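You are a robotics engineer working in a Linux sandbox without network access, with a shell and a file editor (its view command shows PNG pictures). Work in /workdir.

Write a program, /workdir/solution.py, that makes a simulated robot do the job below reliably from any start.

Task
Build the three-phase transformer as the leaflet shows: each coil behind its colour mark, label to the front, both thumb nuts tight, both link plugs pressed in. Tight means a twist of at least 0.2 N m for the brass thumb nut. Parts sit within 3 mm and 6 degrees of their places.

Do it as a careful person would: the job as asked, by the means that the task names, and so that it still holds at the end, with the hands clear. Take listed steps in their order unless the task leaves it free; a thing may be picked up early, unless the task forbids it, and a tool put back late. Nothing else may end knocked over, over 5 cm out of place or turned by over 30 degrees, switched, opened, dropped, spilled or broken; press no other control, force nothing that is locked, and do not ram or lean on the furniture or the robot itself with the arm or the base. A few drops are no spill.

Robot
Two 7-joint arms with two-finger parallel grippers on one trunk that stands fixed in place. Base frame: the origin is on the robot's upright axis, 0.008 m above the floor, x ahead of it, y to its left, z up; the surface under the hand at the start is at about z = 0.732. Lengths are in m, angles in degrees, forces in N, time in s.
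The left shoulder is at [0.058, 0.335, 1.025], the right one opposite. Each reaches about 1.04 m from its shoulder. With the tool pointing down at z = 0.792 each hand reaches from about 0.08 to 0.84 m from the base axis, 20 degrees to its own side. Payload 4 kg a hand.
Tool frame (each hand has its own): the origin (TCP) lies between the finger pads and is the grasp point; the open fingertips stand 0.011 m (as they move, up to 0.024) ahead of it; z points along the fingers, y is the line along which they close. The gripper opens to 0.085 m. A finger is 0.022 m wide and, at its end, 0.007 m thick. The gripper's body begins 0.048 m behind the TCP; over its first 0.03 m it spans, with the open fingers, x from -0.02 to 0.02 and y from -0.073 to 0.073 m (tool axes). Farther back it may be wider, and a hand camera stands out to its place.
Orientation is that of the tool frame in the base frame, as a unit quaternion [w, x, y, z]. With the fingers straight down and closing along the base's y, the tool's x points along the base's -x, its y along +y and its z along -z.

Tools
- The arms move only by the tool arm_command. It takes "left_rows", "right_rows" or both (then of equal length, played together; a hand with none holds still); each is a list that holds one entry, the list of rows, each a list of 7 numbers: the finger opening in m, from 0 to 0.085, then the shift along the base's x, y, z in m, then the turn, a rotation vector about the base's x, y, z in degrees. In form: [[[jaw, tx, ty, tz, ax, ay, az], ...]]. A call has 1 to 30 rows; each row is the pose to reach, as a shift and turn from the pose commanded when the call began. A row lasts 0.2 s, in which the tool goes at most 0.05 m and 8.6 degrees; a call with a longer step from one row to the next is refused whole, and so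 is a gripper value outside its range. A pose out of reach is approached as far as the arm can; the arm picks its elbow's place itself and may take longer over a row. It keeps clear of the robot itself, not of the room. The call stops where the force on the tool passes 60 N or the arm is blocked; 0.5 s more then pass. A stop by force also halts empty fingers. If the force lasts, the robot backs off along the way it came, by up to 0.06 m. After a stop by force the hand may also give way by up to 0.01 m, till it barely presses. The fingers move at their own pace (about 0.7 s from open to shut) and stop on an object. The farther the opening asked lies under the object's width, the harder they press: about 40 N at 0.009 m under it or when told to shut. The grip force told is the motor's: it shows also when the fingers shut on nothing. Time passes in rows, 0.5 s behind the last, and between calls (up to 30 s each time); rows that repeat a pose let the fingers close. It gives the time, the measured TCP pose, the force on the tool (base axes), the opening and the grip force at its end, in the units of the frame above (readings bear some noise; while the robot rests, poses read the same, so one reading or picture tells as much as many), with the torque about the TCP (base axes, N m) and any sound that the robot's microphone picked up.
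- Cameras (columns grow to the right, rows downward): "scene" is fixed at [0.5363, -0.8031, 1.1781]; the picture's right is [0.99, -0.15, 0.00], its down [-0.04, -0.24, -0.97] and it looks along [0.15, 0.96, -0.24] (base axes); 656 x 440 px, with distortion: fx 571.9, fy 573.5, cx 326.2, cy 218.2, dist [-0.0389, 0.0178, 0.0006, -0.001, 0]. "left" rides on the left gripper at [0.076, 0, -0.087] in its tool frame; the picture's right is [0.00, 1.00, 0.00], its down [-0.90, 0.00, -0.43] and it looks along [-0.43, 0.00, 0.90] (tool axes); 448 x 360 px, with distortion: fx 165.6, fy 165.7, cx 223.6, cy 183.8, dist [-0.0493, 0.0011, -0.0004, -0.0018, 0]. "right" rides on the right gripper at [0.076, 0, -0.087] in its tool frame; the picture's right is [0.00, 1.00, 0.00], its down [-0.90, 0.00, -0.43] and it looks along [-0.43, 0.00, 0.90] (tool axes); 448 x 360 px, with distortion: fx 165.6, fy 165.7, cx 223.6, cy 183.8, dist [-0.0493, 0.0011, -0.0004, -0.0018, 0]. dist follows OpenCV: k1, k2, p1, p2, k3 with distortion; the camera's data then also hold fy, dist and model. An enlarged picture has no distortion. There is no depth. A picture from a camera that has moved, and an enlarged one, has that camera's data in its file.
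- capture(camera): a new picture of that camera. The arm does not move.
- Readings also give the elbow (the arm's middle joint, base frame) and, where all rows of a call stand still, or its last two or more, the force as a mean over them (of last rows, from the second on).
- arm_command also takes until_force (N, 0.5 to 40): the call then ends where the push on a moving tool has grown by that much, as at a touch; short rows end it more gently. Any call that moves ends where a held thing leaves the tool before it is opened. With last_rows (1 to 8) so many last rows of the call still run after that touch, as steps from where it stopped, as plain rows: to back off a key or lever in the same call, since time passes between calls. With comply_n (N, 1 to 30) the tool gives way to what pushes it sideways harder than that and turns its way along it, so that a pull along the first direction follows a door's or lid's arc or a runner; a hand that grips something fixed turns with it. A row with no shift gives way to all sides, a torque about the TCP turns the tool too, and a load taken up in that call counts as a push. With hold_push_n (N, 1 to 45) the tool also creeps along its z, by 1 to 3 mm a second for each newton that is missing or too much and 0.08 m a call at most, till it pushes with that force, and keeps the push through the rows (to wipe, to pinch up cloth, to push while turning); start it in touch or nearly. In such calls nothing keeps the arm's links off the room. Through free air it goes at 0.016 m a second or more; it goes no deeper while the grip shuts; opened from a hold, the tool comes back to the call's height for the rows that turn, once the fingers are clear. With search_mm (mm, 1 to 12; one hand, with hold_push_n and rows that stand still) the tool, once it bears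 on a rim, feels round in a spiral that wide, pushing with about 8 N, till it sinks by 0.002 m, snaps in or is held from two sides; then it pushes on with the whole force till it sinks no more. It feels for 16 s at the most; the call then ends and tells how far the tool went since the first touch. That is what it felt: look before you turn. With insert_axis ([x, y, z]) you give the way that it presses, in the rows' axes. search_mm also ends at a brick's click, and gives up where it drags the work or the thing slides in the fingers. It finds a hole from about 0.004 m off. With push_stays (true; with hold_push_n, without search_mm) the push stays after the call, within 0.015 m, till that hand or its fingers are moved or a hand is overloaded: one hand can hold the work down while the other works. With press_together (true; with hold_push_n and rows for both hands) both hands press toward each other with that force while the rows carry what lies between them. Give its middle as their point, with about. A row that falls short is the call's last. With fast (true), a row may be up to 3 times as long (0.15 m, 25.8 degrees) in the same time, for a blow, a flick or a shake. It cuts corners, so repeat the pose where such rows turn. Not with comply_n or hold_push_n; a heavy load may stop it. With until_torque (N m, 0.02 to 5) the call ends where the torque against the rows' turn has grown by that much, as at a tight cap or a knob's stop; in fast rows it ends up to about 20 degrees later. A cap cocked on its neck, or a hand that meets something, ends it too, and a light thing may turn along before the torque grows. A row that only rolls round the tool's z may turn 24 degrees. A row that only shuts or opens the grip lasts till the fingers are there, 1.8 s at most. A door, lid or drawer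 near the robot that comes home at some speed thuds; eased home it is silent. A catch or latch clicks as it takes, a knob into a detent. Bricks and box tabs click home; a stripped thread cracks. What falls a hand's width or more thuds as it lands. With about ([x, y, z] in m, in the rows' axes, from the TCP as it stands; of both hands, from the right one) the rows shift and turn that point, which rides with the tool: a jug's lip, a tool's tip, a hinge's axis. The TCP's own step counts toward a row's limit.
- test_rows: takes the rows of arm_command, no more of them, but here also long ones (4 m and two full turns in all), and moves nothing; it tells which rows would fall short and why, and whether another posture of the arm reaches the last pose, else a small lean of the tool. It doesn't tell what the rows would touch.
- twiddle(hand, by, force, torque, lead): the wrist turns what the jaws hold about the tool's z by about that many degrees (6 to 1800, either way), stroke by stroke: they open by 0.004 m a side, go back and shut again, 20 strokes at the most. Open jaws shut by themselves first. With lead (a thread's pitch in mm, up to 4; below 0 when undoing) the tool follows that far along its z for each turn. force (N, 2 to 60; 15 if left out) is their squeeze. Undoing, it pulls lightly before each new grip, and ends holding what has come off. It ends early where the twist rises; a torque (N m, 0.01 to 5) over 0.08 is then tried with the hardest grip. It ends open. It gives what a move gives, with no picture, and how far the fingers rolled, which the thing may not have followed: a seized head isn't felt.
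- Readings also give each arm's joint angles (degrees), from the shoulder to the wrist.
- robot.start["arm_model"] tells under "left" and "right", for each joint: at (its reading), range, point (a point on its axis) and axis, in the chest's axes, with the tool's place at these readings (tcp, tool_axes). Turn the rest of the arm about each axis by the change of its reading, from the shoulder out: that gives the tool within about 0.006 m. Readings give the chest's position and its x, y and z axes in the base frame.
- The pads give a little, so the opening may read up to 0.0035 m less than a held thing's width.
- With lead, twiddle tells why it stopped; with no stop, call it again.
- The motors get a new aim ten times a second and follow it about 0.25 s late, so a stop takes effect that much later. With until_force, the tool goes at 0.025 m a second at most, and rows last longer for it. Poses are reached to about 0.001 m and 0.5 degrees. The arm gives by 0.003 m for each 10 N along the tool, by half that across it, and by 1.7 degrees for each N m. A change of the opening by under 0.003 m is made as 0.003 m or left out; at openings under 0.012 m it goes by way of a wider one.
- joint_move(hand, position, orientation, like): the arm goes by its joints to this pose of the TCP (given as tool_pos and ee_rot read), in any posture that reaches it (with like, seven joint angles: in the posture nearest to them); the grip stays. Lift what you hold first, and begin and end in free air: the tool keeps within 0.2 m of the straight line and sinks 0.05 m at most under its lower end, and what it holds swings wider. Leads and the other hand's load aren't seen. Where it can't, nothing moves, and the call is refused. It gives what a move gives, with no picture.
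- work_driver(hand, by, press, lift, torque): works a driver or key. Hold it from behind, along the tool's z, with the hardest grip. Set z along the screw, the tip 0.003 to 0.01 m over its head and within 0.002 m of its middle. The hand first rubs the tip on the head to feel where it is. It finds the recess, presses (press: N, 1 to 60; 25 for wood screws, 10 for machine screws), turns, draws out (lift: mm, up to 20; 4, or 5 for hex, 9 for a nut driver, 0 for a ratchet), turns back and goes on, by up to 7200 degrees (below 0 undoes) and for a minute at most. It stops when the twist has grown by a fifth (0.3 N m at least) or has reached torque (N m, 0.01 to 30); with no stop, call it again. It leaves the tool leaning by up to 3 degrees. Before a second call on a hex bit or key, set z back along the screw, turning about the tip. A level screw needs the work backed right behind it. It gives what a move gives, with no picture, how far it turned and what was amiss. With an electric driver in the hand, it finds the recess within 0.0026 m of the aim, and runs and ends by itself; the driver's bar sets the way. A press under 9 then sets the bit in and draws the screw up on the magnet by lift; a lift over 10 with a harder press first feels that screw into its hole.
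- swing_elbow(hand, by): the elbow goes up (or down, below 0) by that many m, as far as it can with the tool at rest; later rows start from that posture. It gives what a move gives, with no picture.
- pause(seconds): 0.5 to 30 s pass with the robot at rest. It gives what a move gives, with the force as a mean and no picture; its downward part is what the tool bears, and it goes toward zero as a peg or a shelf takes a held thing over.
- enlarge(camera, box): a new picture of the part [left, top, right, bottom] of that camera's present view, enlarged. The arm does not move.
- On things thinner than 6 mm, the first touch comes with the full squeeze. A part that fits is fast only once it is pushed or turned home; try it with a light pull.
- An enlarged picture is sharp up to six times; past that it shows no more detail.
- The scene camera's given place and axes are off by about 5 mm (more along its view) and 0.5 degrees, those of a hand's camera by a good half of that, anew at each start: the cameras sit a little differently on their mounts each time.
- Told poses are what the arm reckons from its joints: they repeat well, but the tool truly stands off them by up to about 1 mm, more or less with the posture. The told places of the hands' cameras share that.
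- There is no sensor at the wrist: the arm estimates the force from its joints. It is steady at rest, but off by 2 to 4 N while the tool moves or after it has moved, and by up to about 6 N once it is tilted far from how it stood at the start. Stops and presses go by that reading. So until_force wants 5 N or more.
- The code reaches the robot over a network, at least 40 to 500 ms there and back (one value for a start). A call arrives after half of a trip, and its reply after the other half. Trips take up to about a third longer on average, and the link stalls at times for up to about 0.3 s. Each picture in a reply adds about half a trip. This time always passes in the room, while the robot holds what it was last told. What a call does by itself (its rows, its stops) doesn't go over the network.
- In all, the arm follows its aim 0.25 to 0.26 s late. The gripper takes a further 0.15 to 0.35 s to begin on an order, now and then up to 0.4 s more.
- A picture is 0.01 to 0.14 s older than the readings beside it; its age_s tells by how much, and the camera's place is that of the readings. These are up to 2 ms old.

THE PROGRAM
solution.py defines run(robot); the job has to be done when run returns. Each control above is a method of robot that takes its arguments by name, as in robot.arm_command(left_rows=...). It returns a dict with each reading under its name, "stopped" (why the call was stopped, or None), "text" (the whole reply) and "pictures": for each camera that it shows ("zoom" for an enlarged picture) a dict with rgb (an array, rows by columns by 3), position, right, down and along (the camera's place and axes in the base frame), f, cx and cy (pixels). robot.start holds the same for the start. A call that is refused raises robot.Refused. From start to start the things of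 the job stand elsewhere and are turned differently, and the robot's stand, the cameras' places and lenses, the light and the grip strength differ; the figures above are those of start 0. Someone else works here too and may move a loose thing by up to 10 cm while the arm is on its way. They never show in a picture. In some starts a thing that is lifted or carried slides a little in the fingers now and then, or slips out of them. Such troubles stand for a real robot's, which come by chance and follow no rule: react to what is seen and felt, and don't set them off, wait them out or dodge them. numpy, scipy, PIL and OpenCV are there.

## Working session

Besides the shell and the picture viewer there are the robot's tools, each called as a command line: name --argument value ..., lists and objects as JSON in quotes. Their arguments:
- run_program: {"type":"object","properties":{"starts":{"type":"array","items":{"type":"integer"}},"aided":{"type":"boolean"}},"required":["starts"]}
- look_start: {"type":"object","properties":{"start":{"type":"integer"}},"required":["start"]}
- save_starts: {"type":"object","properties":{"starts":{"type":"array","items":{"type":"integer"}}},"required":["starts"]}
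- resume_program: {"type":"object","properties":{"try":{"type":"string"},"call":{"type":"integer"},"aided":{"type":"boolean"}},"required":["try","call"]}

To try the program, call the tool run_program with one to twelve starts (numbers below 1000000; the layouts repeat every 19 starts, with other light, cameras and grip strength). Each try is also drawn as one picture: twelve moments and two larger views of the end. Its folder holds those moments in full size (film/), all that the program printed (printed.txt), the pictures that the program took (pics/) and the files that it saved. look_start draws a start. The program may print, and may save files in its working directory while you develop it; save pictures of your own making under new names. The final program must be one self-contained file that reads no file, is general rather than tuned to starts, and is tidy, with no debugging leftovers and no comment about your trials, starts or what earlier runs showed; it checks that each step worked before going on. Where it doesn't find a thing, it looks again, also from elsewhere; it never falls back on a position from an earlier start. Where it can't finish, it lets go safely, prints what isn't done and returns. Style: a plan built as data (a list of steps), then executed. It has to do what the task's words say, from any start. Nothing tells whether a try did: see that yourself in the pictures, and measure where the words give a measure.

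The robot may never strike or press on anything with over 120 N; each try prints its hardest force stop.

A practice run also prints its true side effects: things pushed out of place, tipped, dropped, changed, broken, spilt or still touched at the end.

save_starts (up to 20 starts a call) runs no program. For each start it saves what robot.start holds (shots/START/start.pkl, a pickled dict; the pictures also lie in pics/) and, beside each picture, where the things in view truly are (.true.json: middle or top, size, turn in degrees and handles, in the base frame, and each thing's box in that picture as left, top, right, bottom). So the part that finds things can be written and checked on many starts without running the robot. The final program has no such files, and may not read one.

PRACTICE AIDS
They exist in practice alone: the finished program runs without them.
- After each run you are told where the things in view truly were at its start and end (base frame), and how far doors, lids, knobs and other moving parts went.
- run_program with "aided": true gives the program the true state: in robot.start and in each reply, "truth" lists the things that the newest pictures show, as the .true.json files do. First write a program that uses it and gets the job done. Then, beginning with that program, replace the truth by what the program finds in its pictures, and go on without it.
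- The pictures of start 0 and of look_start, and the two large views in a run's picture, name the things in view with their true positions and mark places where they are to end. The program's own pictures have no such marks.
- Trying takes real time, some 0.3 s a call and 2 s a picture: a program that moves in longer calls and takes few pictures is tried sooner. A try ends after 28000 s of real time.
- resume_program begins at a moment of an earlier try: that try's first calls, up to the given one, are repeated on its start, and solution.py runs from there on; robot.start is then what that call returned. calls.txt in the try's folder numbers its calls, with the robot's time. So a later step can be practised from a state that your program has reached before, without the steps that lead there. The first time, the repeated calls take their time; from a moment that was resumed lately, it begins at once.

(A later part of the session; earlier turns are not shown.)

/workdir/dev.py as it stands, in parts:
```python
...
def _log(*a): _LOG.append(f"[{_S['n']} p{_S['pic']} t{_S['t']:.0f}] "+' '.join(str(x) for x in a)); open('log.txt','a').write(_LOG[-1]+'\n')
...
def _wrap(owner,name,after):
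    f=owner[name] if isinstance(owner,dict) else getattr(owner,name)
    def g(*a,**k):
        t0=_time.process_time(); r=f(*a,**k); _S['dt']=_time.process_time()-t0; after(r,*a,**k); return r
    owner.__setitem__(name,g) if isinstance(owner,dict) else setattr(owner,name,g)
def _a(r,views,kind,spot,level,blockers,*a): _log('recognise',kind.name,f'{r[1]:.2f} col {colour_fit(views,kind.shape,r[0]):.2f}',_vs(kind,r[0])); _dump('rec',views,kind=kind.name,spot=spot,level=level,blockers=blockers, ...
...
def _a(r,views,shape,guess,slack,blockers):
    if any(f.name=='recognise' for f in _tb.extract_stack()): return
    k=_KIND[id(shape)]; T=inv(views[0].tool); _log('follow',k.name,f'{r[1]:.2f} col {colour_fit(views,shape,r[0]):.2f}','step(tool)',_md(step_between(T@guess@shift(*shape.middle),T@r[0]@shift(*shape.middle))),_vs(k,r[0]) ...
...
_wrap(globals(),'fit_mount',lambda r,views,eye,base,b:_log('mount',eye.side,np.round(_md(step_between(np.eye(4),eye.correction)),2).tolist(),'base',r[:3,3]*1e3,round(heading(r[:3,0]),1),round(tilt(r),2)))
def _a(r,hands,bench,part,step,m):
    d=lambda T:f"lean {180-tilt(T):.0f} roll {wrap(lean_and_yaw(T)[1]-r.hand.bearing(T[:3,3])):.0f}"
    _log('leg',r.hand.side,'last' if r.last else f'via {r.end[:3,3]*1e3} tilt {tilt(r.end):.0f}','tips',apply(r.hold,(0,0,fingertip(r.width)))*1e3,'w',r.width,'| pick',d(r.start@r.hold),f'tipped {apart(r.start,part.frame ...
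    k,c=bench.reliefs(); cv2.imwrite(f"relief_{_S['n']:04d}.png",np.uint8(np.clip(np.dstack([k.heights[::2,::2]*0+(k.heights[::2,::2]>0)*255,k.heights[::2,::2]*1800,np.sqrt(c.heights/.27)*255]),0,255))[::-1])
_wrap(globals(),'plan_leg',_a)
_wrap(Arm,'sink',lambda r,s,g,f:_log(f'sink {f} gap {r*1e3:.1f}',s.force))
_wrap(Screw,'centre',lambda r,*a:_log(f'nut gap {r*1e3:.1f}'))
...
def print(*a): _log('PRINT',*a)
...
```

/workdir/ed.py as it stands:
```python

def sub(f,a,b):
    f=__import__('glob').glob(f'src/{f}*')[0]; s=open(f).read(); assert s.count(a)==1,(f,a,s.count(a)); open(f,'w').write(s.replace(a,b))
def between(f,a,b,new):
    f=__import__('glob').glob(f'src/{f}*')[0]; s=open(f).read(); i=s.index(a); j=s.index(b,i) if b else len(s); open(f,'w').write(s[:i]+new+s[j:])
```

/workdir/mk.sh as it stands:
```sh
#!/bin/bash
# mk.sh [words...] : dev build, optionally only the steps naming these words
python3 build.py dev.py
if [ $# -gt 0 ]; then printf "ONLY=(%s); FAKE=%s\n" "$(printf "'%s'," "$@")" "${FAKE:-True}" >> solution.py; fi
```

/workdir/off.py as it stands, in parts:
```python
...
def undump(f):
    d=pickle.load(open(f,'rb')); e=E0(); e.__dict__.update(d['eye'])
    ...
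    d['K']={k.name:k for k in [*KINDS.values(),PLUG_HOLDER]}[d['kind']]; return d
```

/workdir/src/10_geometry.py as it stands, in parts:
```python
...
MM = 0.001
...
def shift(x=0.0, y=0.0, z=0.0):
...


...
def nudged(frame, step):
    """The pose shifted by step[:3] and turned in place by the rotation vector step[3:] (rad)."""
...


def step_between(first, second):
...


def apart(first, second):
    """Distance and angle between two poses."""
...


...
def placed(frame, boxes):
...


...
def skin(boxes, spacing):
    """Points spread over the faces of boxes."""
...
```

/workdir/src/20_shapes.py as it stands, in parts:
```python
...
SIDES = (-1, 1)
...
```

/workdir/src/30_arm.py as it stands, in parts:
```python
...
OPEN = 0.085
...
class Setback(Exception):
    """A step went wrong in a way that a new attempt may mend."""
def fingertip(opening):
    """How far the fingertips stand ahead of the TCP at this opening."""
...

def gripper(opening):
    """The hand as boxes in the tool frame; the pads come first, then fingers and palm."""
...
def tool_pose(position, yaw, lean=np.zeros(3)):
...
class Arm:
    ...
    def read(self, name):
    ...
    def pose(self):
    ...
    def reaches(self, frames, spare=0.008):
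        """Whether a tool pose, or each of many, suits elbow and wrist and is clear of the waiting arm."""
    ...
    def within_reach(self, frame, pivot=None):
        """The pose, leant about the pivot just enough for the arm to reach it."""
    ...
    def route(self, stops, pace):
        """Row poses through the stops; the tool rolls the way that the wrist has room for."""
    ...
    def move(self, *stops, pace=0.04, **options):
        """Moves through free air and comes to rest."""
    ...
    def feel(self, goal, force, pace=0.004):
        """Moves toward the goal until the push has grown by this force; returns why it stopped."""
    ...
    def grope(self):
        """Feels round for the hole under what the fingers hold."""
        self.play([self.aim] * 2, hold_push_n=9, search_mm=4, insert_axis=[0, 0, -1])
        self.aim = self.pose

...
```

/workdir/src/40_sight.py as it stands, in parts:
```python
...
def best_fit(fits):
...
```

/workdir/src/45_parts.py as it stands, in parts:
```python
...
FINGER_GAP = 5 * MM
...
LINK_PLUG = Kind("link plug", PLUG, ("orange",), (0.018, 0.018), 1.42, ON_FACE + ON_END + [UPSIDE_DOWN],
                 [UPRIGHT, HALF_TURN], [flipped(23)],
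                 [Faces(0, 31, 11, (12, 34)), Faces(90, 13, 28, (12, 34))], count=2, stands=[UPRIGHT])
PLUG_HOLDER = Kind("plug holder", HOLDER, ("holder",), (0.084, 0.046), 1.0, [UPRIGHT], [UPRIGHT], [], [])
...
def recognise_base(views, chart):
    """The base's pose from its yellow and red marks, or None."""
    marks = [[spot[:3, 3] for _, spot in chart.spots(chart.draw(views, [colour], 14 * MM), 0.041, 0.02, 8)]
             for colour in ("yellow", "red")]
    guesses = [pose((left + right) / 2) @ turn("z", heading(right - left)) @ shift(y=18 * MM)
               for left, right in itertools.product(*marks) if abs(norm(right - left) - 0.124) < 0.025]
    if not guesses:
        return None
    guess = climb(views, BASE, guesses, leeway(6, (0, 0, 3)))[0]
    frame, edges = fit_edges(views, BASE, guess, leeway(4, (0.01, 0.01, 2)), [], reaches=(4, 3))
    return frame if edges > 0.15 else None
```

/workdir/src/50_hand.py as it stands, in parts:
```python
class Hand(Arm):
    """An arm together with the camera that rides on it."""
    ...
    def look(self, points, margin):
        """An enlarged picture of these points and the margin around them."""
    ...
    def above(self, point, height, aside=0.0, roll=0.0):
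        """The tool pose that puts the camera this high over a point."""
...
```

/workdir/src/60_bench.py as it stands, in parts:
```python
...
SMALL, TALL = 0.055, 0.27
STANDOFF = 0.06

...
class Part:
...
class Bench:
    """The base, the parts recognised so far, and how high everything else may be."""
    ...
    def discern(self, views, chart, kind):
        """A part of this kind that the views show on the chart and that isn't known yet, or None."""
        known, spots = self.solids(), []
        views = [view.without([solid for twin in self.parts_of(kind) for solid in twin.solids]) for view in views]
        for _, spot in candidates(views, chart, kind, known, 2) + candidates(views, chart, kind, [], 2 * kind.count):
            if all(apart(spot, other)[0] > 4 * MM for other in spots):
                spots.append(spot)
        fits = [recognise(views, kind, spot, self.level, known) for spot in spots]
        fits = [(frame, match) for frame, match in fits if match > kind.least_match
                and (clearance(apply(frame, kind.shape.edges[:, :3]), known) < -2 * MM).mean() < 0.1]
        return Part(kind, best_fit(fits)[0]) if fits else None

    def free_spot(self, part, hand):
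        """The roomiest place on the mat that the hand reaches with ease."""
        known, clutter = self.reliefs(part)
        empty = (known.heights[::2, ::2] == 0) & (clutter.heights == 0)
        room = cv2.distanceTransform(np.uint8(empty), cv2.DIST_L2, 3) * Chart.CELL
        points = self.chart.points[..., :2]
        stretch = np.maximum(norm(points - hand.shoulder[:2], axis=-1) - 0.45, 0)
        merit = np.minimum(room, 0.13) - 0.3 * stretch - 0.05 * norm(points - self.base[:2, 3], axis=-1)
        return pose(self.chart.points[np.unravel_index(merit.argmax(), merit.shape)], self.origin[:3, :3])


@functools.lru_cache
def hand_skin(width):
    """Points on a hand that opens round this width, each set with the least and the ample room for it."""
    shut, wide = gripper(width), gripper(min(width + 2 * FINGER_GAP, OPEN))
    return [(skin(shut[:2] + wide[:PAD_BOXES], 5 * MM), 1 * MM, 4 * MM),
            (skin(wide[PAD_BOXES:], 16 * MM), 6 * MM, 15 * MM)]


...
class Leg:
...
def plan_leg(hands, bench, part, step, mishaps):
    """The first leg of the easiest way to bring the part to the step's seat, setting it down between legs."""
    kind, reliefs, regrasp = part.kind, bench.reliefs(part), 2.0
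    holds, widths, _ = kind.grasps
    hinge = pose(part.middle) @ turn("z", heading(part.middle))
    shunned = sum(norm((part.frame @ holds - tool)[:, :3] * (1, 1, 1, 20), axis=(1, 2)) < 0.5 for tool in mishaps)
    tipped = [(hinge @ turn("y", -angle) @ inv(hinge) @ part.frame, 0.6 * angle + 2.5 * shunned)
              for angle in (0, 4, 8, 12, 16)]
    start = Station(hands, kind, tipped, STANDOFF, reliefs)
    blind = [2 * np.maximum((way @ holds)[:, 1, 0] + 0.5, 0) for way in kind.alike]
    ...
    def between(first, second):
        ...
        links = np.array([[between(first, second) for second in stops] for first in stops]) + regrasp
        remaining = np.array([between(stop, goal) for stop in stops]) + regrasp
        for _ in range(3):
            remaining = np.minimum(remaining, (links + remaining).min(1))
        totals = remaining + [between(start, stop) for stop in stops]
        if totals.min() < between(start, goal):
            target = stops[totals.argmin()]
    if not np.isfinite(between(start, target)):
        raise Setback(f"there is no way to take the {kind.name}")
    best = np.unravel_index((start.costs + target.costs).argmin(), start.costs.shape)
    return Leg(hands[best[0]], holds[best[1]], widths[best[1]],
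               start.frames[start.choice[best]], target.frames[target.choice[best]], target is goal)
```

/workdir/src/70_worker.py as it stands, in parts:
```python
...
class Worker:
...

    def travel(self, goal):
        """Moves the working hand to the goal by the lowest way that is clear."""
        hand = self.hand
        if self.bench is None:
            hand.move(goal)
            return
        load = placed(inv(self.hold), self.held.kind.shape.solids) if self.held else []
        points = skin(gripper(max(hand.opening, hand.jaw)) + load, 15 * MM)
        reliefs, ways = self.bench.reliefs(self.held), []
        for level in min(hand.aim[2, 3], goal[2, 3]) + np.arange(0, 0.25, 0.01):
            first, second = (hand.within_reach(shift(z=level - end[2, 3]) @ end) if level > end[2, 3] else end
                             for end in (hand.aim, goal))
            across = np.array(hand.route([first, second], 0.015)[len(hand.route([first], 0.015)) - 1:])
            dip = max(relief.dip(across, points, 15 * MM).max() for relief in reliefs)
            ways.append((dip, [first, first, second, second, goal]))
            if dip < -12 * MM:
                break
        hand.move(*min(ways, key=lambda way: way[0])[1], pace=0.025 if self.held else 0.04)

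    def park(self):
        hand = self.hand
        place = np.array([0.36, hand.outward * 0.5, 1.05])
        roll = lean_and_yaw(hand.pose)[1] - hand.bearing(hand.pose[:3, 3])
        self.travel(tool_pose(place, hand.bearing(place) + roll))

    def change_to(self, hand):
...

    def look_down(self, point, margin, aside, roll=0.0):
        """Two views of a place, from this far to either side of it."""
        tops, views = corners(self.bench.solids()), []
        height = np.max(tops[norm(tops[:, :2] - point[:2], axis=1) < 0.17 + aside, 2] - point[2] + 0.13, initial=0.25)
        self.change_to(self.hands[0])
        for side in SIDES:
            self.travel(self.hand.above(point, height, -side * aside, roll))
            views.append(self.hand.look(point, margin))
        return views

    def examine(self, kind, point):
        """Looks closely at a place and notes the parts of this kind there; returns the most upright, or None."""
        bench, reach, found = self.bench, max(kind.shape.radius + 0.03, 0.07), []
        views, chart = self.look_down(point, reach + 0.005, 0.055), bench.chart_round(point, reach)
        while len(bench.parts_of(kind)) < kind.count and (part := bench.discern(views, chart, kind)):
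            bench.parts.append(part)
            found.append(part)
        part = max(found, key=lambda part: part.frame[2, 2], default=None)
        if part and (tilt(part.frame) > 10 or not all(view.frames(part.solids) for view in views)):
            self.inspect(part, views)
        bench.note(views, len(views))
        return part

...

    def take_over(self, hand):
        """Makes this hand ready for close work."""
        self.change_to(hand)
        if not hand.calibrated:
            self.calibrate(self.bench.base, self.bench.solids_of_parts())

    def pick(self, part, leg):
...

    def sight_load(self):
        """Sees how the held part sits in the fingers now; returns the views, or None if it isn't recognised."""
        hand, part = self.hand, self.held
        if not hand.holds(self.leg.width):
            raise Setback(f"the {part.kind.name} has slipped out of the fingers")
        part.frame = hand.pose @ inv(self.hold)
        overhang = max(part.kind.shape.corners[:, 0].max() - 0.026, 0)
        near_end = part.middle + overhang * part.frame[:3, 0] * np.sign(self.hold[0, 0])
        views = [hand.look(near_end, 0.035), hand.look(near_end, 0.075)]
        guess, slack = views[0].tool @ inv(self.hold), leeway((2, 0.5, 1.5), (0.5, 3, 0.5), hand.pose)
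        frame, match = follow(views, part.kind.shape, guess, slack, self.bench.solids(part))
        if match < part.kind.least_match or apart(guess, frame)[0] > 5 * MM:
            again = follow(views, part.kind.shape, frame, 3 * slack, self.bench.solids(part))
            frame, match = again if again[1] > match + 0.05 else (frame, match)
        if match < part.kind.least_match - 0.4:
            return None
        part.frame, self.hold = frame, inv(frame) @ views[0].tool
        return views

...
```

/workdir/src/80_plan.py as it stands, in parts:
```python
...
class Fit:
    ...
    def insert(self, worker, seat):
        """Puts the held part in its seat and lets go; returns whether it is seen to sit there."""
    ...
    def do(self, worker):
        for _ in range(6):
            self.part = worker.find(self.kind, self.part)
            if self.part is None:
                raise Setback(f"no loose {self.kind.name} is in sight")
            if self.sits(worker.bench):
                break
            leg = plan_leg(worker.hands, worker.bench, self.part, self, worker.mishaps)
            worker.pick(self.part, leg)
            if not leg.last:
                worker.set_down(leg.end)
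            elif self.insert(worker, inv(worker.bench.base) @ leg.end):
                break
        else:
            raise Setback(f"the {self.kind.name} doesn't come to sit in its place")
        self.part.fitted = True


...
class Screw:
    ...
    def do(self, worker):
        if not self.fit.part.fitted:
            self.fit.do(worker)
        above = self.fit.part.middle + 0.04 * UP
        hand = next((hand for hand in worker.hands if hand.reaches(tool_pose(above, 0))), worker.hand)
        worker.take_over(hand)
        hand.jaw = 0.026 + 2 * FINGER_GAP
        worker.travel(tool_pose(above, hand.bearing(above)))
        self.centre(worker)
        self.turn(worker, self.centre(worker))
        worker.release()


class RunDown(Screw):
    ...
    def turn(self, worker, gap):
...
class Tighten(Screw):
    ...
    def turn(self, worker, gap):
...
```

View /workdir/tmp/b.png

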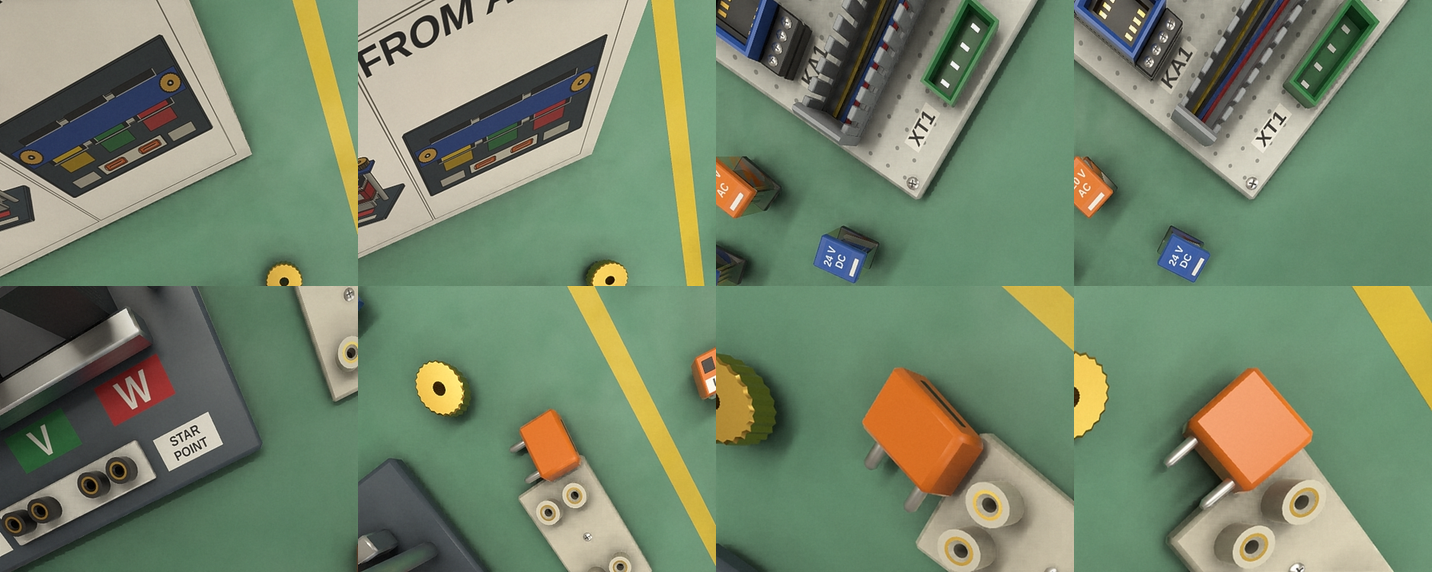

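View /workdir/tmp/a.png

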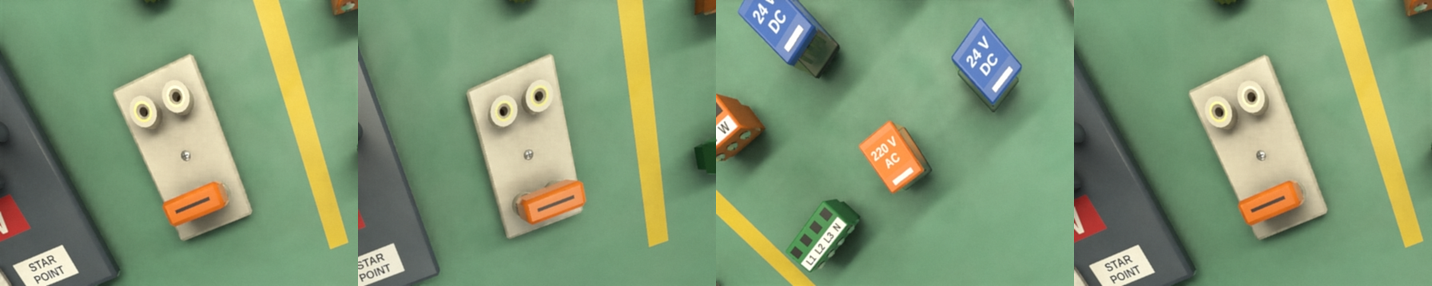

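```bash
cd /workdir && cat > tmp/e.py <<'EOF'
import sys; sys.path.insert(0,'.')
from ed import *
sub('30','search_mm=4','search_mm=3')
between('60','''        fits = [(frame, match) for frame, match in fits if match > kind.least_match
''','    def free_spot','''        fits = [(frame, match) for frame, match in fits if match > kind.least_match]
        return Part(kind, best_fit(fits)[0]) if fits else None

''')
sub('60','''    """The first leg of the easiest way to bring the part to the step's seat, setting it down between legs."""''',
'''    """The first leg of the easiest way to the step's seat, with the part set down between legs, or None."""''')
sub('60','''        raise Setback(f"there is no way to take the {kind.name}")
''','''        return None
''')
open('src/60_bench.py','a').write('''

def plan_shove(hand, bench, part, mishaps):
    """The tool's first and last pose for pushing a part with shut fingers to where there is more room."""
    known, clutter = bench.reliefs(part)
    body, shoves = skin(part.solids, 4 * MM), []
    heights = np.linspace(body[:, 2].min() + 3 * MM, body[:, 2].max() - 4 * MM, 4)
    for yaw, (roll, half), height in itertools.product(range(0, 360, 15), ((0, 11), (90, 13)), heights):
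        way = turn("z", yaw)[:3, 0]
        slides = np.array([pose(length * way) for length in np.linspace(0, SHOVE, 10)])
        tips = part.middle + (((body - part.middle) @ way).min() - (half + 3) * MM) * way
        first = tool_pose((*tips[:2], height + fingertip(0)), yaw + roll)
        tools = np.array([hand.within_reach(slide @ first) for slide in slides])
        scrapes = known.dip(slides, body, 0)
        if (not hand.reaches(tools).all() or scrapes.max() > max(scrapes[0], 0) + 2 * MM
                or any(known.dip(tools, points, least).max() > -least for points, least, _ in hand_skin(0, 0))):
            continue
        cost = sum(relief.dip(slides[-1:], body, spread)[0] for relief in (known, clutter) for spread in (0.012, 0.024))
        cost += 5 * sum(max(clutter.dip(tools, points, least).max(), 0) for points, least, _ in hand_skin(0, 0))
        cost += height + 0.02 * sum(apart(tools[0], tool)[0] < 0.01 for tool in mishaps)
        shoves.append((cost, tools[0], tools[-1]))
    if not shoves:
        raise Setback(f"there is no way to take the {part.kind.name}")
    return min(shoves, key=lambda shove: shove[0])[1:]
''')
sub('60','''def hand_skin(width):
    """Points on a hand that opens round this width, each set with the least and the ample room for it."""
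    shut, wide = gripper(width), gripper(min(width + 2 * FINGER_GAP, OPEN))''','''def hand_skin(width, gap=FINGER_GAP):
    """Points on a hand that opens round this width, each set with the least and the ample room for it."""
    shut, wide = gripper(width), gripper(min(width + 2 * gap, OPEN))''')
sub('60','STANDOFF = 0.06','STANDOFF, SHOVE = 0.06, 0.04')
between('70','    def travel(self','    def park','''    def dip(self, frames, reliefs):
        """How deep the hand and its load would dip into anything at these poses; below 0 if they are clear."""
        load = placed(inv(self.hold), self.held.kind.shape.solids) if self.held else []
        points = skin(gripper(max(self.hand.opening, self.hand.jaw)) + load, 15 * MM)
        return max(relief.dip(np.array(frames), points, 15 * MM).max() for relief in reliefs)

    def travel(self, goal):
        """Moves the working hand to the goal by the lowest way that is clear."""
        hand = self.hand
        if self.bench is None:
            hand.move(goal)
            return
        reliefs, ways = self.bench.reliefs(self.held), []
        for level in min(hand.aim[2, 3], goal[2, 3]) + np.arange(0, 0.25, 0.01):
            first, second = (hand.within_reach(shift(z=level - end[2, 3]) @ end) if level > end[2, 3] else end
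                             for end in (hand.aim, goal))
            dip = self.dip(hand.route([first, second], 0.015)[len(hand.route([first], 0.015)) - 1:], reliefs)
            ways.append((dip, [first, first, second, second, goal]))
            if dip < (-25 if self.held else -12) * MM:
                break
        hand.move(*min(ways, key=lambda way: way[0])[1], pace=0.025 if self.held else 0.04)

''')
between('70','    def look_down','    def examine','''    def look_down(self, point, margin, aside, roll=0.0):
        """Two views of a place, from this far to either side of it."""
        self.change_to(self.hands[0])
        reliefs, views = self.bench.reliefs(), []
        for side in SIDES:
            for height in np.arange(0.25, 0.45, 0.02):
                frame = self.hand.above(point, height, -side * aside, roll)
                if self.dip([frame], reliefs) < -0.02:
                    break
            self.travel(frame)
            views.append(self.hand.look(point, margin))
        return views

''')
sub('70','''    def sight_load(self):''','''    def shove(self, part):
        """Pushes a part that can't be gripped to where there is more room."""
        self.take_over(hand := self.hand_for(part.middle))
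        first, last = plan_shove(hand, self.bench, part, self.mishaps)
        self.mishaps.append(first)
        hand.jaw = 0.0
        self.travel(hand.within_reach(shift(z=STANDOFF) @ first))
        if hand.feel(first, 8):
            raise Setback(f"the fingers met something beside the {part.kind.name}")
        hand.feel(last, 10)
        part.frame = pose(hand.pose[:3, 3] - first[:3, 3]) @ part.frame
        hand.move(nudged(hand.aim, step_between(last, first) / 8), pace=0.005)
        hand.move(hand.within_reach(shift(z=STANDOFF) @ hand.aim), pace=0.015)

    def sight_load(self):''')
sub('70','''    def take_over(self, hand):''','''    def hand_for(self, point):
        """The first hand that can point straight down at this place."""
        return next((hand for hand in self.hands if hand.reaches(tool_pose(point, 0))), self.hand)

    def take_over(self, hand):''')
sub('80','''        hand = next((hand for hand in worker.hands if hand.reaches(tool_pose(above, 0))), worker.hand)
        worker.take_over(hand)
''','''        worker.take_over(hand := worker.hand_for(above))
''')
sub('80','''            worker.pick(self.part, leg)
''','''            if leg is None:
                worker.shove(self.part)
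                continue
            worker.pick(self.part, leg)
''')
EOF
python3 tmp/e.py && python3 - <<'EOF'
s=open('/workdir/dev.py').read()
s=s.replace("def _a(r,hands,bench,part,step,m):\n","def _a(r,hands,bench,part,step,m):\n    if r is None: _log('leg NONE'); return\n")
s=s.replace("_wrap(globals(),'plan_leg',_a)","_wrap(globals(),'plan_leg',_a)\n_wrap(globals(),'plan_shove',lambda r,h,b,p,m:_log('shove',r[0][:3,3]*1e3,r[1][:3,3]*1e3,'part',p.middle*1e3,f\"{_S['dt']:.1f}s\"))")
open('/workdir/dev.py','w').write(s)
EOF
cat > t10.py <<'EOF'
exec(open('off.py').read())
st=pickle.load(open('shots/7/start.pkl','rb'))
class R: start=st
h=Hand(R,'left')
b=Bench(pose((.566,.261,.744))@turn('z',-85)); b.clutter[:]=0
b.parts.append(Part(PLUG_HOLDER,pose((.5566,.0743,.744))@turn('z',5),True))
d=undump(sorted(glob.glob('runs/017_start7/rec_0090*'))[0]); p=Part(LINK_PLUG,d['result'][0]); b.parts.append(p); print(p.frame)
t=time.time(); a,c=plan_shove(h,b,p,[]); print(a,c[:3,3],p.middle,time.time()-t)
EOF
python3 t10.py; ./mk.sh
```

```text
[[-0.96 -0.29  0.03  0.61]
 [-0.03 -0.02 -1.    0.09]
 [ 0.29 -0.96  0.01  0.75]
 [ 0.    0.    0.    1.  ]]
[[-0.87  0.5   0.    0.59]
 [ 0.5   0.87  0.    0.04]
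 [ 0.    0.   -1.    0.78]
 [ 0.    0.    0.    1.  ]] [0.61 0.07 0.78] [0.61 0.07 0.76] 0.2989790439605713
1894 lines
```

run_program --starts '[7,17,0,14,8,12,3,4,6,9]' --aided true

```text
start 7: the program ran to its end; ended at 434 s after 211 calls; force stops 0; side effects: none; picture: runs/018_start7/film.png
truly, at the start (base frame, m): yellow coil middle [0.587, 0.477, 0.77], turned -91.0 degrees; green coil middle [0.721, 0.458, 0.77], turned -67.0 degrees; red coil middle [0.432, 0.358, 0.77], turned -94.0 degrees; iron yoke middle [0.746, 0.562, 0.756], turned -168.0 degrees; clamp bar middle [0.707, 0.229, 0.752], turned 99.0 degrees; brass thumb nut middle [0.661, 0.105, 0.752], turned -104.0 degrees; link plug middle [0.532, 0.072, 0.771], turned -85.0 degrees; brass thumb nut middle [0.742, 0.088, 0.752], turned -97.0 degrees; link plug middle [0.611, 0.073, 0.755], turned 1.0 degrees; green terminal block middle [0.532, -0.041, 0.759], turned -79.0 degrees; orange plug-in relay middle [0.538, -0.107, 0.765], turned -91.0 degrees; blue plug-in relay middle [0.543, -0.171, 0.765], turned -77.0 degrees; transformer base middle [0.566, 0.261, 0.812], turned -85.0 degrees; orange terminal block middle [0.604, -0.035, 0.759], turned -92.0 degrees; blue plug-in relay middle [0.609, -0.101, 0.765], turned -80.0 degrees; orange plug-in relay middle [0.615, -0.164, 0.765], turned -95.0 degrees
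truly, at the end (base frame, m): yellow coil middle [0.581, 0.325, 0.808], turned -85.0 degrees; green coil middle [0.586, 0.263, 0.808], turned -85.0 degrees; red coil middle [0.592, 0.201, 0.808], turned -85.0 degrees; iron yoke middle [0.586, 0.262, 0.85], turned 95.0 degrees; clamp bar middle [0.585, 0.263, 0.86], turned 95.0 degrees; brass thumb nut middle [0.661, 0.105, 0.752], turned -104.0 degrees; link plug middle [0.532, 0.072, 0.771], turned -85.0 degrees; brass thumb nut middle [0.577, 0.359, 0.881], turned 172.0 degrees; link plug middle [0.611, 0.073, 0.755], turned 1.0 degrees; transformer base middle [0.566, 0.261, 0.812], turned -85.0 degrees; leaflet middle [0.892, 0.308, 0.877], turned -82.0 degrees; orange terminal block middle [0.604, -0.035, 0.759], turned -92.0 degrees; fuse cartridge middle [0.676, -0.031, 0.769], turned -85.0 degrees; green terminal block middle [0.532, -0.041, 0.759], turned -79.0 degrees; porcelain fuse cap middle [0.749, -0.02, 0.765], turned -5.0 degrees
  File "solution.py", line 1850, in g
    t0=_time.process_time(); r=f(*a,**k); _S['dt']=_time.process_time()-t0; after(r,*a,**k); return r
                                                                            ~~~~~^^^^^^^^^^
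TypeError: <lambda>() takes 3 positional arguments but 4 were given
 | setbacks 2 real 648

start 17: the program ran to its end; ended at 484 s after 210 calls; force stops 0; side effects: none; picture: runs/018_start17/film.png
truly, at the start (base frame, m): yellow coil middle [0.749, 0.332, 0.776], turned 164.0 degrees; green coil middle [0.86, 0.212, 0.776], turned -60.0 degrees; red coil middle [0.601, 0.32, 0.776], turned -144.0 degrees; iron yoke middle [0.731, 0.442, 0.762], turned 0.0 degrees; clamp bar middle [0.835, 0.021, 0.757], turned -99.0 degrees; brass thumb nut middle [0.723, -0.044, 0.758], turned -105.0 degrees; link plug middle [0.602, -0.045, 0.776], turned -101.0 degrees; brass thumb nut middle [0.746, -0.122, 0.758], turned -74.0 degrees; link plug middle [0.651, -0.055, 0.776], turned -101.0 degrees; green terminal block middle [0.572, -0.155, 0.765], turned -95.0 degrees; orange plug-in relay middle [0.559, -0.22, 0.77], turned -107.0 degrees; orange terminal block middle [0.642, -0.168, 0.765], turned -108.0 degrees; blue plug-in relay middle [0.63, -0.233, 0.77], turned -96.0 degrees; blue plug-in relay middle [0.548, -0.282, 0.77], turned -93.0 degrees; fuse cartridge middle [0.714, -0.183, 0.775], turned -101.0 degrees; orange plug-in relay middle [0.618, -0.296, 0.77], turned -111.0 degrees
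truly, at the end (base frame, m): yellow coil middle [0.716, 0.185, 0.814], turned -101.0 degrees; green coil middle [0.705, 0.124, 0.814], turned -100.0 degrees; red coil middle [0.694, 0.063, 0.814], turned -101.0 degrees; iron yoke middle [0.705, 0.123, 0.856], turned -100.0 degrees; clamp bar middle [0.705, 0.124, 0.865], turned -100.0 degrees; brass thumb nut middle [0.723, 0.219, 0.887], turned 144.0 degrees; link plug middle [0.602, -0.045, 0.776], turned -101.0 degrees; brass thumb nut middle [0.746, -0.122, 0.758], turned -74.0 degrees; link plug middle [0.651, -0.055, 0.776], turned -101.0 degrees; transformer base middle [0.685, 0.127, 0.817], turned -101.0 degrees; leaflet middle [1.029, 0.116, 0.882], turned -100.0 degrees; blue plug-in relay middle [0.548, -0.282, 0.77], turned -93.0 degrees; orange terminal block middle [0.642, -0.168, 0.765], turned -108.0 degrees; fuse cartridge middle [0.714, -0.183, 0.775], turned -101.0 degrees; orange plug-in relay middle [0.618, -0.296, 0.77], turned -111.0 degrees; green terminal block middle [0.572, -0.155, 0.765], turned -95.0 degrees
  File "solution.py", line 1850, in g
    t0=_time.process_time(); r=f(*a,**k); _S['dt']=_time.process_time()-t0; after(r,*a,**k); return r
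                                                                            ~~~~~^^^^^^^^^^
TypeError: <lambda>() takes 3 positional arguments but 4 were given
 | setbacks 1 real 634

start 0: the program ran to its end; ended at 372 s after 187 calls; force stops 0; side effects: none; picture: runs/018_start0/film.png
truly, at the start (base frame, m): yellow coil middle [0.697, 0.554, 0.758], turned -66.0 degrees; green coil middle [0.857, 0.495, 0.758], turned -74.0 degrees; red coil middle [0.524, 0.407, 0.758], turned -92.0 degrees; iron yoke middle [0.635, 0.615, 0.744], turned 14.0 degrees; clamp bar middle [0.696, 0.732, 0.74], turned -168.0 degrees; brass thumb nut middle [0.834, 0.241, 0.74], turned -91.0 degrees; link plug middle [0.714, 0.174, 0.747], turned 113.0 degrees; brass thumb nut middle [0.796, 0.143, 0.74], turned -116.0 degrees; link plug middle [0.744, 0.187, 0.759], turned -78.0 degrees; green terminal block middle [0.709, 0.064, 0.747], turned -72.0 degrees; green practice plug middle [0.189, 0.733, 0.739], turned 12.0 degrees; orange plug-in relay middle [0.723, 0.0, 0.753], turned -84.0 degrees
truly, at the end (base frame, m): yellow coil middle [0.712, 0.434, 0.796], turned -78.0 degrees; green coil middle [0.724, 0.372, 0.796], turned -78.0 degrees; red coil middle [0.737, 0.312, 0.796], turned -78.0 degrees; iron yoke middle [0.726, 0.372, 0.839], turned -77.0 degrees; clamp bar middle [0.725, 0.373, 0.848], turned 103.0 degrees; brass thumb nut middle [0.705, 0.467, 0.869], turned -83.0 degrees; link plug middle [0.714, 0.174, 0.747], turned 113.0 degrees; brass thumb nut middle [0.796, 0.143, 0.74], turned -116.0 degrees; link plug middle [0.744, 0.187, 0.759], turned -78.0 degrees; transformer base middle [0.706, 0.368, 0.8], turned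 -78.0 degrees; leaflet middle [1.034, 0.476, 0.865], turned -78.0 degrees; orange terminal block middle [0.78, 0.079, 0.747], turned -85.0 degrees; fuse cartridge middle [0.852, 0.093, 0.757], turned -78.0 degrees; green terminal block middle [0.709, 0.064, 0.747], turned -72.0 degrees; porcelain fuse cap middle [0.922, 0.112, 0.753], turned 2.0 degrees
  File "solution.py", line 1850, in g
    t0=_time.process_time(); r=f(*a,**k); _S['dt']=_time.process_time()-t0; after(r,*a,**k); return r
                                                                            ~~~~~^^^^^^^^^^
TypeError: <lambda>() takes 3 positional arguments but 4 were given
 | setbacks 0 real 559

start 14: the program ran to its end; ended at 362 s after 178 calls; force stops 0; side effects: none; picture: runs/018_start14/film.png
truly, at the start (base frame, m): yellow coil middle [0.671, 0.582, 0.758], turned -75.0 degrees; green coil middle [0.744, 0.604, 0.758], turned -158.0 degrees; red coil middle [0.548, 0.532, 0.758], turned 12.0 degrees; iron yoke middle [0.67, 0.754, 0.744], turned -31.0 degrees; clamp bar middle [0.833, 0.459, 0.739], turned 110.0 degrees; brass thumb nut middle [0.81, 0.302, 0.74], turned -132.0 degrees; link plug middle [0.682, 0.176, 0.746], turned 69.0 degrees; brass thumb nut middle [0.825, 0.191, 0.74], turned -71.0 degrees; link plug middle [0.715, 0.199, 0.758], turned -80.0 degrees; transformer base middle [0.685, 0.382, 0.799], turned -80.0 degrees
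truly, at the end (base frame, m): yellow coil middle [0.694, 0.446, 0.796], turned -80.0 degrees; green coil middle [0.705, 0.386, 0.796], turned -80.0 degrees; red coil middle [0.715, 0.324, 0.796], turned -80.0 degrees; iron yoke middle [0.704, 0.385, 0.838], turned -81.0 degrees; clamp bar middle [0.705, 0.385, 0.847], turned 99.0 degrees; brass thumb nut middle [0.688, 0.481, 0.869], turned 25.0 degrees; link plug middle [0.682, 0.176, 0.746], turned 69.0 degrees; brass thumb nut middle [0.825, 0.191, 0.74], turned -71.0 degrees; link plug middle [0.715, 0.199, 0.758], turned -80.0 degrees; transformer base middle [0.685, 0.382, 0.799], turned -80.0 degrees; leaflet middle [1.036, 0.344, 0.864], turned -82.0 degrees; orange terminal block middle [0.746, 0.09, 0.747], turned -87.0 degrees; fuse cartridge middle [0.818, 0.1, 0.757], turned -80.0 degrees; green terminal block middle [0.675, 0.078, 0.747], turned -74.0 degrees; porcelain fuse cap middle [0.889, 0.116, 0.752], turned 0.0 degrees
  File "solution.py", line 1850, in g
    t0=_time.process_time(); r=f(*a,**k); _S['dt']=_time.process_time()-t0; after(r,*a,**k); return r
                                                                            ~~~~~^^^^^^^^^^
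TypeError: <lambda>() takes 3 positional arguments but 4 were given
 | setbacks 0 real 473

start 8: the program ran to its end; ended at 401 s after 188 calls; force stops 0; side effects: none; picture: runs/018_start8/film.png
truly, at the start (base frame, m): yellow coil middle [0.602, 0.557, 0.761], turned -79.0 degrees; green coil middle [0.744, 0.531, 0.761], turned -71.0 degrees; red coil middle [0.515, 0.518, 0.761], turned -102.0 degrees; iron yoke middle [0.443, 0.657, 0.747], turned 159.0 degrees; clamp bar middle [0.719, 0.365, 0.742], turned 93.0 degrees; brass thumb nut middle [0.741, 0.199, 0.743], turned -116.0 degrees; link plug middle [0.584, 0.144, 0.761], turned -80.0 degrees; brass thumb nut middle [0.815, 0.175, 0.743], turned -47.0 degrees; link plug middle [0.633, 0.153, 0.761], turned -80.0 degrees; green terminal block middle [0.594, 0.031, 0.75], turned -74.0 degrees; orange plug-in relay middle [0.606, -0.034, 0.755], turned -86.0 degrees; blue plug-in relay middle [0.617, -0.097, 0.755], turned -72.0 degrees; orange terminal block middle [0.665, 0.044, 0.75], turned -87.0 degrees; blue plug-in relay middle [0.677, -0.021, 0.755], turned -75.0 degrees; transformer base middle [0.601, 0.335, 0.802], turned -80.0 degrees; orange plug-in relay middle [0.688, -0.084, 0.755], turned -90.0 degrees
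truly, at the end (base frame, m): yellow coil middle [0.611, 0.4, 0.799], turned -80.0 degrees; green coil middle [0.62, 0.339, 0.799], turned -81.0 degrees; red coil middle [0.632, 0.277, 0.799], turned -80.0 degrees; iron yoke middle [0.621, 0.338, 0.841], turned 100.0 degrees; clamp bar middle [0.621, 0.338, 0.851], turned -80.0 degrees; brass thumb nut middle [0.604, 0.434, 0.872], turned 34.0 degrees; link plug middle [0.584, 0.144, 0.761], turned -80.0 degrees; brass thumb nut middle [0.815, 0.175, 0.743], turned -47.0 degrees; link plug middle [0.633, 0.153, 0.761], turned -80.0 degrees; transformer base middle [0.601, 0.335, 0.802], turned -80.0 degrees; leaflet middle [0.913, 0.404, 0.868], turned -80.0 degrees; orange terminal block middle [0.665, 0.044, 0.75], turned -87.0 degrees; fuse cartridge middle [0.737, 0.054, 0.76], turned -80.0 degrees; green terminal block middle [0.594, 0.031, 0.75], turned -74.0 degrees; porcelain fuse cap middle [0.808, 0.071, 0.756], turned 0.0 degrees
  File "solution.py", line 1850, in g
    t0=_time.process_time(); r=f(*a,**k); _S['dt']=_time.process_time()-t0; after(r,*a,**k); return r
                                                                            ~~~~~^^^^^^^^^^
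TypeError: <lambda>() takes 3 positional arguments but 4 were given
 | setbacks 0 real 540

start 12: the program ran to its end; ended at 441 s after 183 calls; force stops 0; side effects: none; picture: runs/018_start12/film.png
truly, at the start (base frame, m): yellow coil middle [0.631, 0.465, 0.758], turned -72.0 degrees; green coil middle [0.769, 0.428, 0.758], turned -27.0 degrees; red coil middle [0.513, 0.473, 0.758], turned -71.0 degrees; iron yoke middle [0.605, 0.586, 0.744], turned -146.0 degrees; clamp bar middle [0.819, 0.225, 0.739], turned -63.0 degrees; brass thumb nut middle [0.701, 0.106, 0.74], turned -86.0 degrees; link plug middle [0.6, 0.112, 0.758], turned -83.0 degrees; brass thumb nut middle [0.765, 0.075, 0.74], turned 153.0 degrees; link plug middle [0.649, 0.118, 0.758], turned -83.0 degrees; transformer base middle [0.628, 0.302, 0.799], turned -83.0 degrees
truly, at the end (base frame, m): yellow coil middle [0.641, 0.366, 0.796], turned -83.0 degrees; green coil middle [0.648, 0.304, 0.796], turned -83.0 degrees; red coil middle [0.656, 0.243, 0.796], turned -83.0 degrees; iron yoke middle [0.648, 0.304, 0.838], turned 97.0 degrees; clamp bar middle [0.648, 0.304, 0.848], turned -83.0 degrees; brass thumb nut middle [0.701, 0.106, 0.74], turned -86.0 degrees; link plug middle [0.6, 0.112, 0.758], turned -83.0 degrees; brass thumb nut middle [0.636, 0.4, 0.869], turned 105.0 degrees; link plug middle [0.649, 0.118, 0.758], turned -83.0 degrees; transformer base middle [0.628, 0.302, 0.799], turned -83.0 degrees; leaflet middle [0.974, 0.343, 0.865], turned -83.0 degrees; orange terminal block middle [0.675, 0.007, 0.747], turned -90.0 degrees; fuse cartridge middle [0.747, 0.014, 0.757], turned -83.0 degrees; green terminal block middle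 [0.603, -0.001, 0.747], turned -77.0 degrees; porcelain fuse cap middle [0.819, 0.026, 0.753], turned -3.0 degrees
  File "solution.py", line 1850, in g
    t0=_time.process_time(); r=f(*a,**k); _S['dt']=_time.process_time()-t0; after(r,*a,**k); return r
                                                                            ~~~~~^^^^^^^^^^
TypeError: <lambda>() takes 3 positional arguments but 4 were given
 | setbacks 1 real 638

start 3: the program ran to its end; ended at 375 s after 184 calls; force stops 0; side effects: none; picture: runs/018_start3/film.png
truly, at the start (base frame, m): yellow coil middle [0.68, 0.32, 0.766], turned -101.0 degrees; green coil middle [0.639, 0.484, 0.766], turned 3.0 degrees; red coil middle [0.549, 0.434, 0.766], turned -65.0 degrees; iron yoke middle [0.512, 0.597, 0.752], turned -158.0 degrees; clamp bar middle [0.752, 0.317, 0.748], turned -90.0 degrees; brass thumb nut middle [0.685, 0.175, 0.748], turned -46.0 degrees; link plug middle [0.505, 0.029, 0.767], turned -89.0 degrees; brass thumb nut middle [0.7, 0.037, 0.748], turned -115.0 degrees; link plug middle [0.555, 0.03, 0.767], turned -89.0 degrees; green terminal block middle [0.497, -0.084, 0.755], turned -83.0 degrees; orange plug-in relay middle [0.498, -0.15, 0.761], turned -95.0 degrees; orange terminal block middle [0.569, -0.083, 0.755], turned -96.0 degrees; blue plug-in relay middle [0.499, -0.214, 0.761], turned -81.0 degrees; blue plug-in relay middle [0.57, -0.149, 0.761], turned -84.0 degrees; transformer base middle [0.552, 0.215, 0.808], turned -89.0 degrees; fuse cartridge middle [0.642, -0.084, 0.765], turned -89.0 degrees
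truly, at the end (base frame, m): yellow coil middle [0.571, 0.278, 0.804], turned -89.0 degrees; green coil middle [0.572, 0.215, 0.804], turned -89.0 degrees; red coil middle [0.574, 0.153, 0.804], turned -89.0 degrees; iron yoke middle [0.572, 0.215, 0.847], turned 91.0 degrees; clamp bar middle [0.573, 0.216, 0.856], turned -89.0 degrees; brass thumb nut middle [0.57, 0.312, 0.877], turned -143.0 degrees; link plug middle [0.505, 0.029, 0.767], turned -89.0 degrees; brass thumb nut middle [0.7, 0.037, 0.748], turned -115.0 degrees; link plug middle [0.555, 0.03, 0.767], turned -89.0 degrees; transformer base middle [0.552, 0.215, 0.808], turned -89.0 degrees; leaflet middle [0.901, 0.22, 0.873], turned -89.0 degrees; orange terminal block middle [0.569, -0.083, 0.755], turned -96.0 degrees; blue plug-in relay middle [0.499, -0.214, 0.761], turned -81.0 degrees; fuse cartridge middle [0.642, -0.084, 0.765], turned -89.0 degrees; green terminal block middle [0.497, -0.084, 0.755], turned -83.0 degrees; porcelain fuse cap middle [0.715, -0.079, 0.761], turned -9.0 degrees
  File "solution.py", line 1850, in g
    t0=_time.process_time(); r=f(*a,**k); _S['dt']=_time.process_time()-t0; after(r,*a,**k); return r
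                                                                            ~~~~~^^^^^^^^^^
TypeError: <lambda>() takes 3 positional arguments but 4 were given
 | setbacks 1 real 553

start 4: the program ran to its end; ended at 411 s after 196 calls; force stops 0; side effects: none; picture: runs/018_start4/film.png
truly, at the start (base frame, m): yellow coil middle [0.568, 0.449, 0.758], turned -78.0 degrees; green coil middle [0.648, 0.486, 0.758], turned -143.0 degrees; red coil middle [0.41, 0.31, 0.758], turned -75.0 degrees; iron yoke middle [0.511, 0.577, 0.744], turned -137.0 degrees; clamp bar middle [0.722, 0.287, 0.74], turned -90.0 degrees; brass thumb nut middle [0.753, 0.115, 0.74], turned -179.0 degrees; link plug middle [0.532, 0.07, 0.759], turned -84.0 degrees; brass thumb nut middle [0.641, 0.04, 0.74], turned -77.0 degrees; link plug middle [0.582, 0.075, 0.759], turned -84.0 degrees; blue plug-in relay middle [0.549, -0.173, 0.753], turned -76.0 degrees; transformer base middle [0.562, 0.259, 0.8], turned -84.0 degrees; orange plug-in relay middle [0.62, -0.165, 0.753], turned -94.0 degrees; burnt coil middle [0.67, -0.82, 0.749], turned -76.0 degrees
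truly, at the end (base frame, m): yellow coil middle [0.575, 0.323, 0.796], turned -84.0 degrees; green coil middle [0.582, 0.262, 0.796], turned -84.0 degrees; red coil middle [0.588, 0.199, 0.796], turned -84.0 degrees; iron yoke middle [0.582, 0.261, 0.838], turned 96.0 degrees; clamp bar middle [0.581, 0.262, 0.848], turned -83.0 degrees; brass thumb nut middle [0.571, 0.358, 0.869], turned 85.0 degrees; link plug middle [0.532, 0.07, 0.759], turned -84.0 degrees; brass thumb nut middle [0.641, 0.04, 0.74], turned -77.0 degrees; link plug middle [0.582, 0.075, 0.759], turned -84.0 degrees; transformer base middle [0.562, 0.259, 0.8], turned -84.0 degrees; leaflet middle [0.908, 0.297, 0.865], turned -84.0 degrees; orange terminal block middle [0.606, -0.036, 0.747], turned -91.0 degrees; fuse cartridge middle [0.679, -0.03, 0.757], turned -84.0 degrees; green terminal block middle [0.534, -0.044, 0.747], turned -78.0 degrees; porcelain fuse cap middle [0.751, -0.018, 0.753], turned -4.0 degrees
  File "solution.py", line 1850, in g
    t0=_time.process_time(); r=f(*a,**k); _S['dt']=_time.process_time()-t0; after(r,*a,**k); return r
                                                                            ~~~~~^^^^^^^^^^
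TypeError: <lambda>() takes 3 positional arguments but 4 were given
 | setbacks 2 real 571

start 6: the program ran to its end; ended at 363 s after 181 calls; force stops 0; side effects: none; picture: runs/018_start6/film.png
truly, at the start (base frame, m): yellow coil middle [0.608, 0.406, 0.766], turned -88.0 degrees; green coil middle [0.748, 0.409, 0.766], turned -119.0 degrees; red coil middle [0.468, 0.422, 0.766], turned -86.0 degrees; iron yoke middle [0.387, 0.371, 0.752], turned 83.0 degrees; clamp bar middle [0.742, 0.209, 0.747], turned 63.0 degrees; brass thumb nut middle [0.64, 0.067, 0.748], turned -79.0 degrees; link plug middle [0.535, 0.027, 0.766], turned -88.0 degrees; brass thumb nut middle [0.622, -0.029, 0.748], turned -63.0 degrees; link plug middle [0.585, 0.028, 0.766], turned -88.0 degrees; green terminal block middle [0.529, -0.087, 0.755], turned -82.0 degrees; orange plug-in relay middle [0.531, -0.153, 0.76], turned -94.0 degrees; blue plug-in relay middle [0.532, -0.217, 0.76], turned -80.0 degrees; orange terminal block middle [0.601, -0.084, 0.755], turned -95.0 degrees; blue plug-in relay middle [0.603, -0.15, 0.76], turned -83.0 degrees; orange plug-in relay middle [0.604, -0.214, 0.76], turned -98.0 degrees; fuse cartridge middle [0.674, -0.084, 0.765], turned -88.0 degrees
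truly, at the end (base frame, m): yellow coil middle [0.599, 0.276, 0.804], turned -88.0 degrees; green coil middle [0.599, 0.214, 0.804], turned -88.0 degrees; red coil middle [0.602, 0.152, 0.804], turned -89.0 degrees; iron yoke middle [0.6, 0.213, 0.846], turned -88.0 degrees; clamp bar middle [0.6, 0.214, 0.855], turned -88.0 degrees; brass thumb nut middle [0.597, 0.311, 0.877], turned 169.0 degrees; link plug middle [0.535, 0.027, 0.766], turned -88.0 degrees; brass thumb nut middle [0.622, -0.029, 0.748], turned -63.0 degrees; link plug middle [0.585, 0.028, 0.766], turned -88.0 degrees; transformer base middle [0.58, 0.213, 0.807], turned -88.0 degrees; leaflet middle [0.928, 0.223, 0.872], turned -88.0 degrees; orange terminal block middle [0.601, -0.084, 0.755], turned -95.0 degrees; fuse cartridge middle [0.674, -0.084, 0.765], turned -88.0 degrees; green terminal block middle [0.529, -0.087, 0.755], turned -82.0 degrees; blue plug-in relay middle [0.532, -0.217, 0.76], turned -80.0 degrees; porcelain fuse cap middle [0.746, -0.078, 0.76], turned -8.0 degrees
  File "solution.py", line 1850, in g
    t0=_time.process_time(); r=f(*a,**k); _S['dt']=_time.process_time()-t0; after(r,*a,**k); return r
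                                                                            ~~~~~^^^^^^^^^^
TypeError: <lambda>() takes 3 positional arguments but 4 were given
 | setbacks 1 real 542

start 9: the program ran to its end; ended at 371 s after 171 calls; force stops 0; side effects: none; picture: runs/018_start9/film.png
truly, at the start (base frame, m): yellow coil middle [0.594, 0.419, 0.773], turned -78.0 degrees; green coil middle [0.722, 0.356, 0.773], turned -85.0 degrees; red coil middle [0.465, 0.379, 0.773], turned 40.0 degrees; iron yoke middle [0.699, 0.5, 0.759], turned 13.0 degrees; clamp bar middle [0.693, 0.144, 0.754], turned -91.0 degrees; brass thumb nut middle [0.64, -0.001, 0.755], turned -99.0 degrees; link plug middle [0.523, 0.016, 0.773], turned -89.0 degrees; brass thumb nut middle [0.746, 0.027, 0.755], turned -107.0 degrees; link plug middle [0.573, 0.017, 0.773], turned -89.0 degrees; blue plug-in relay middle [0.517, -0.227, 0.767], turned -81.0 degrees; transformer base middle [0.57, 0.202, 0.814], turned -89.0 degrees; orange plug-in relay middle [0.589, -0.226, 0.767], turned -99.0 degrees
truly, at the end (base frame, m): yellow coil middle [0.59, 0.265, 0.811], turned -89.0 degrees; green coil middle [0.591, 0.202, 0.811], turned -90.0 degrees; red coil middle [0.591, 0.14, 0.811], turned -89.0 degrees; iron yoke middle [0.591, 0.202, 0.853], turned -89.0 degrees; clamp bar middle [0.591, 0.203, 0.862], turned -89.0 degrees; brass thumb nut middle [0.589, 0.299, 0.884], turned 170.0 degrees; link plug middle [0.523, 0.016, 0.773], turned -89.0 degrees; brass thumb nut middle [0.746, 0.027, 0.755], turned -107.0 degrees; link plug middle [0.573, 0.017, 0.773], turned -89.0 degrees; transformer base middle [0.57, 0.202, 0.814], turned -89.0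 degrees; leaflet middle [0.885, 0.164, 0.879], turned -89.0 degrees; blue plug-in relay middle [0.517, -0.227, 0.767], turned -81.0 degrees; orange terminal block middle [0.587, -0.096, 0.762], turned -96.0 degrees; fuse cartridge middle [0.66, -0.097, 0.772], turned -89.0 degrees; green terminal block middle [0.515, -0.097, 0.762], turned -83.0 degrees; porcelain fuse cap middle [0.733, -0.092, 0.767], turned -9.0 degrees
  File "solution.py", line 1850, in g
    t0=_time.process_time(); r=f(*a,**k); _S['dt']=_time.process_time()-t0; after(r,*a,**k); return r
                                                                            ~~~~~^^^^^^^^^^
TypeError: <lambda>() takes 3 positional arguments but 4 were given
 | setbacks 0 real 598
```

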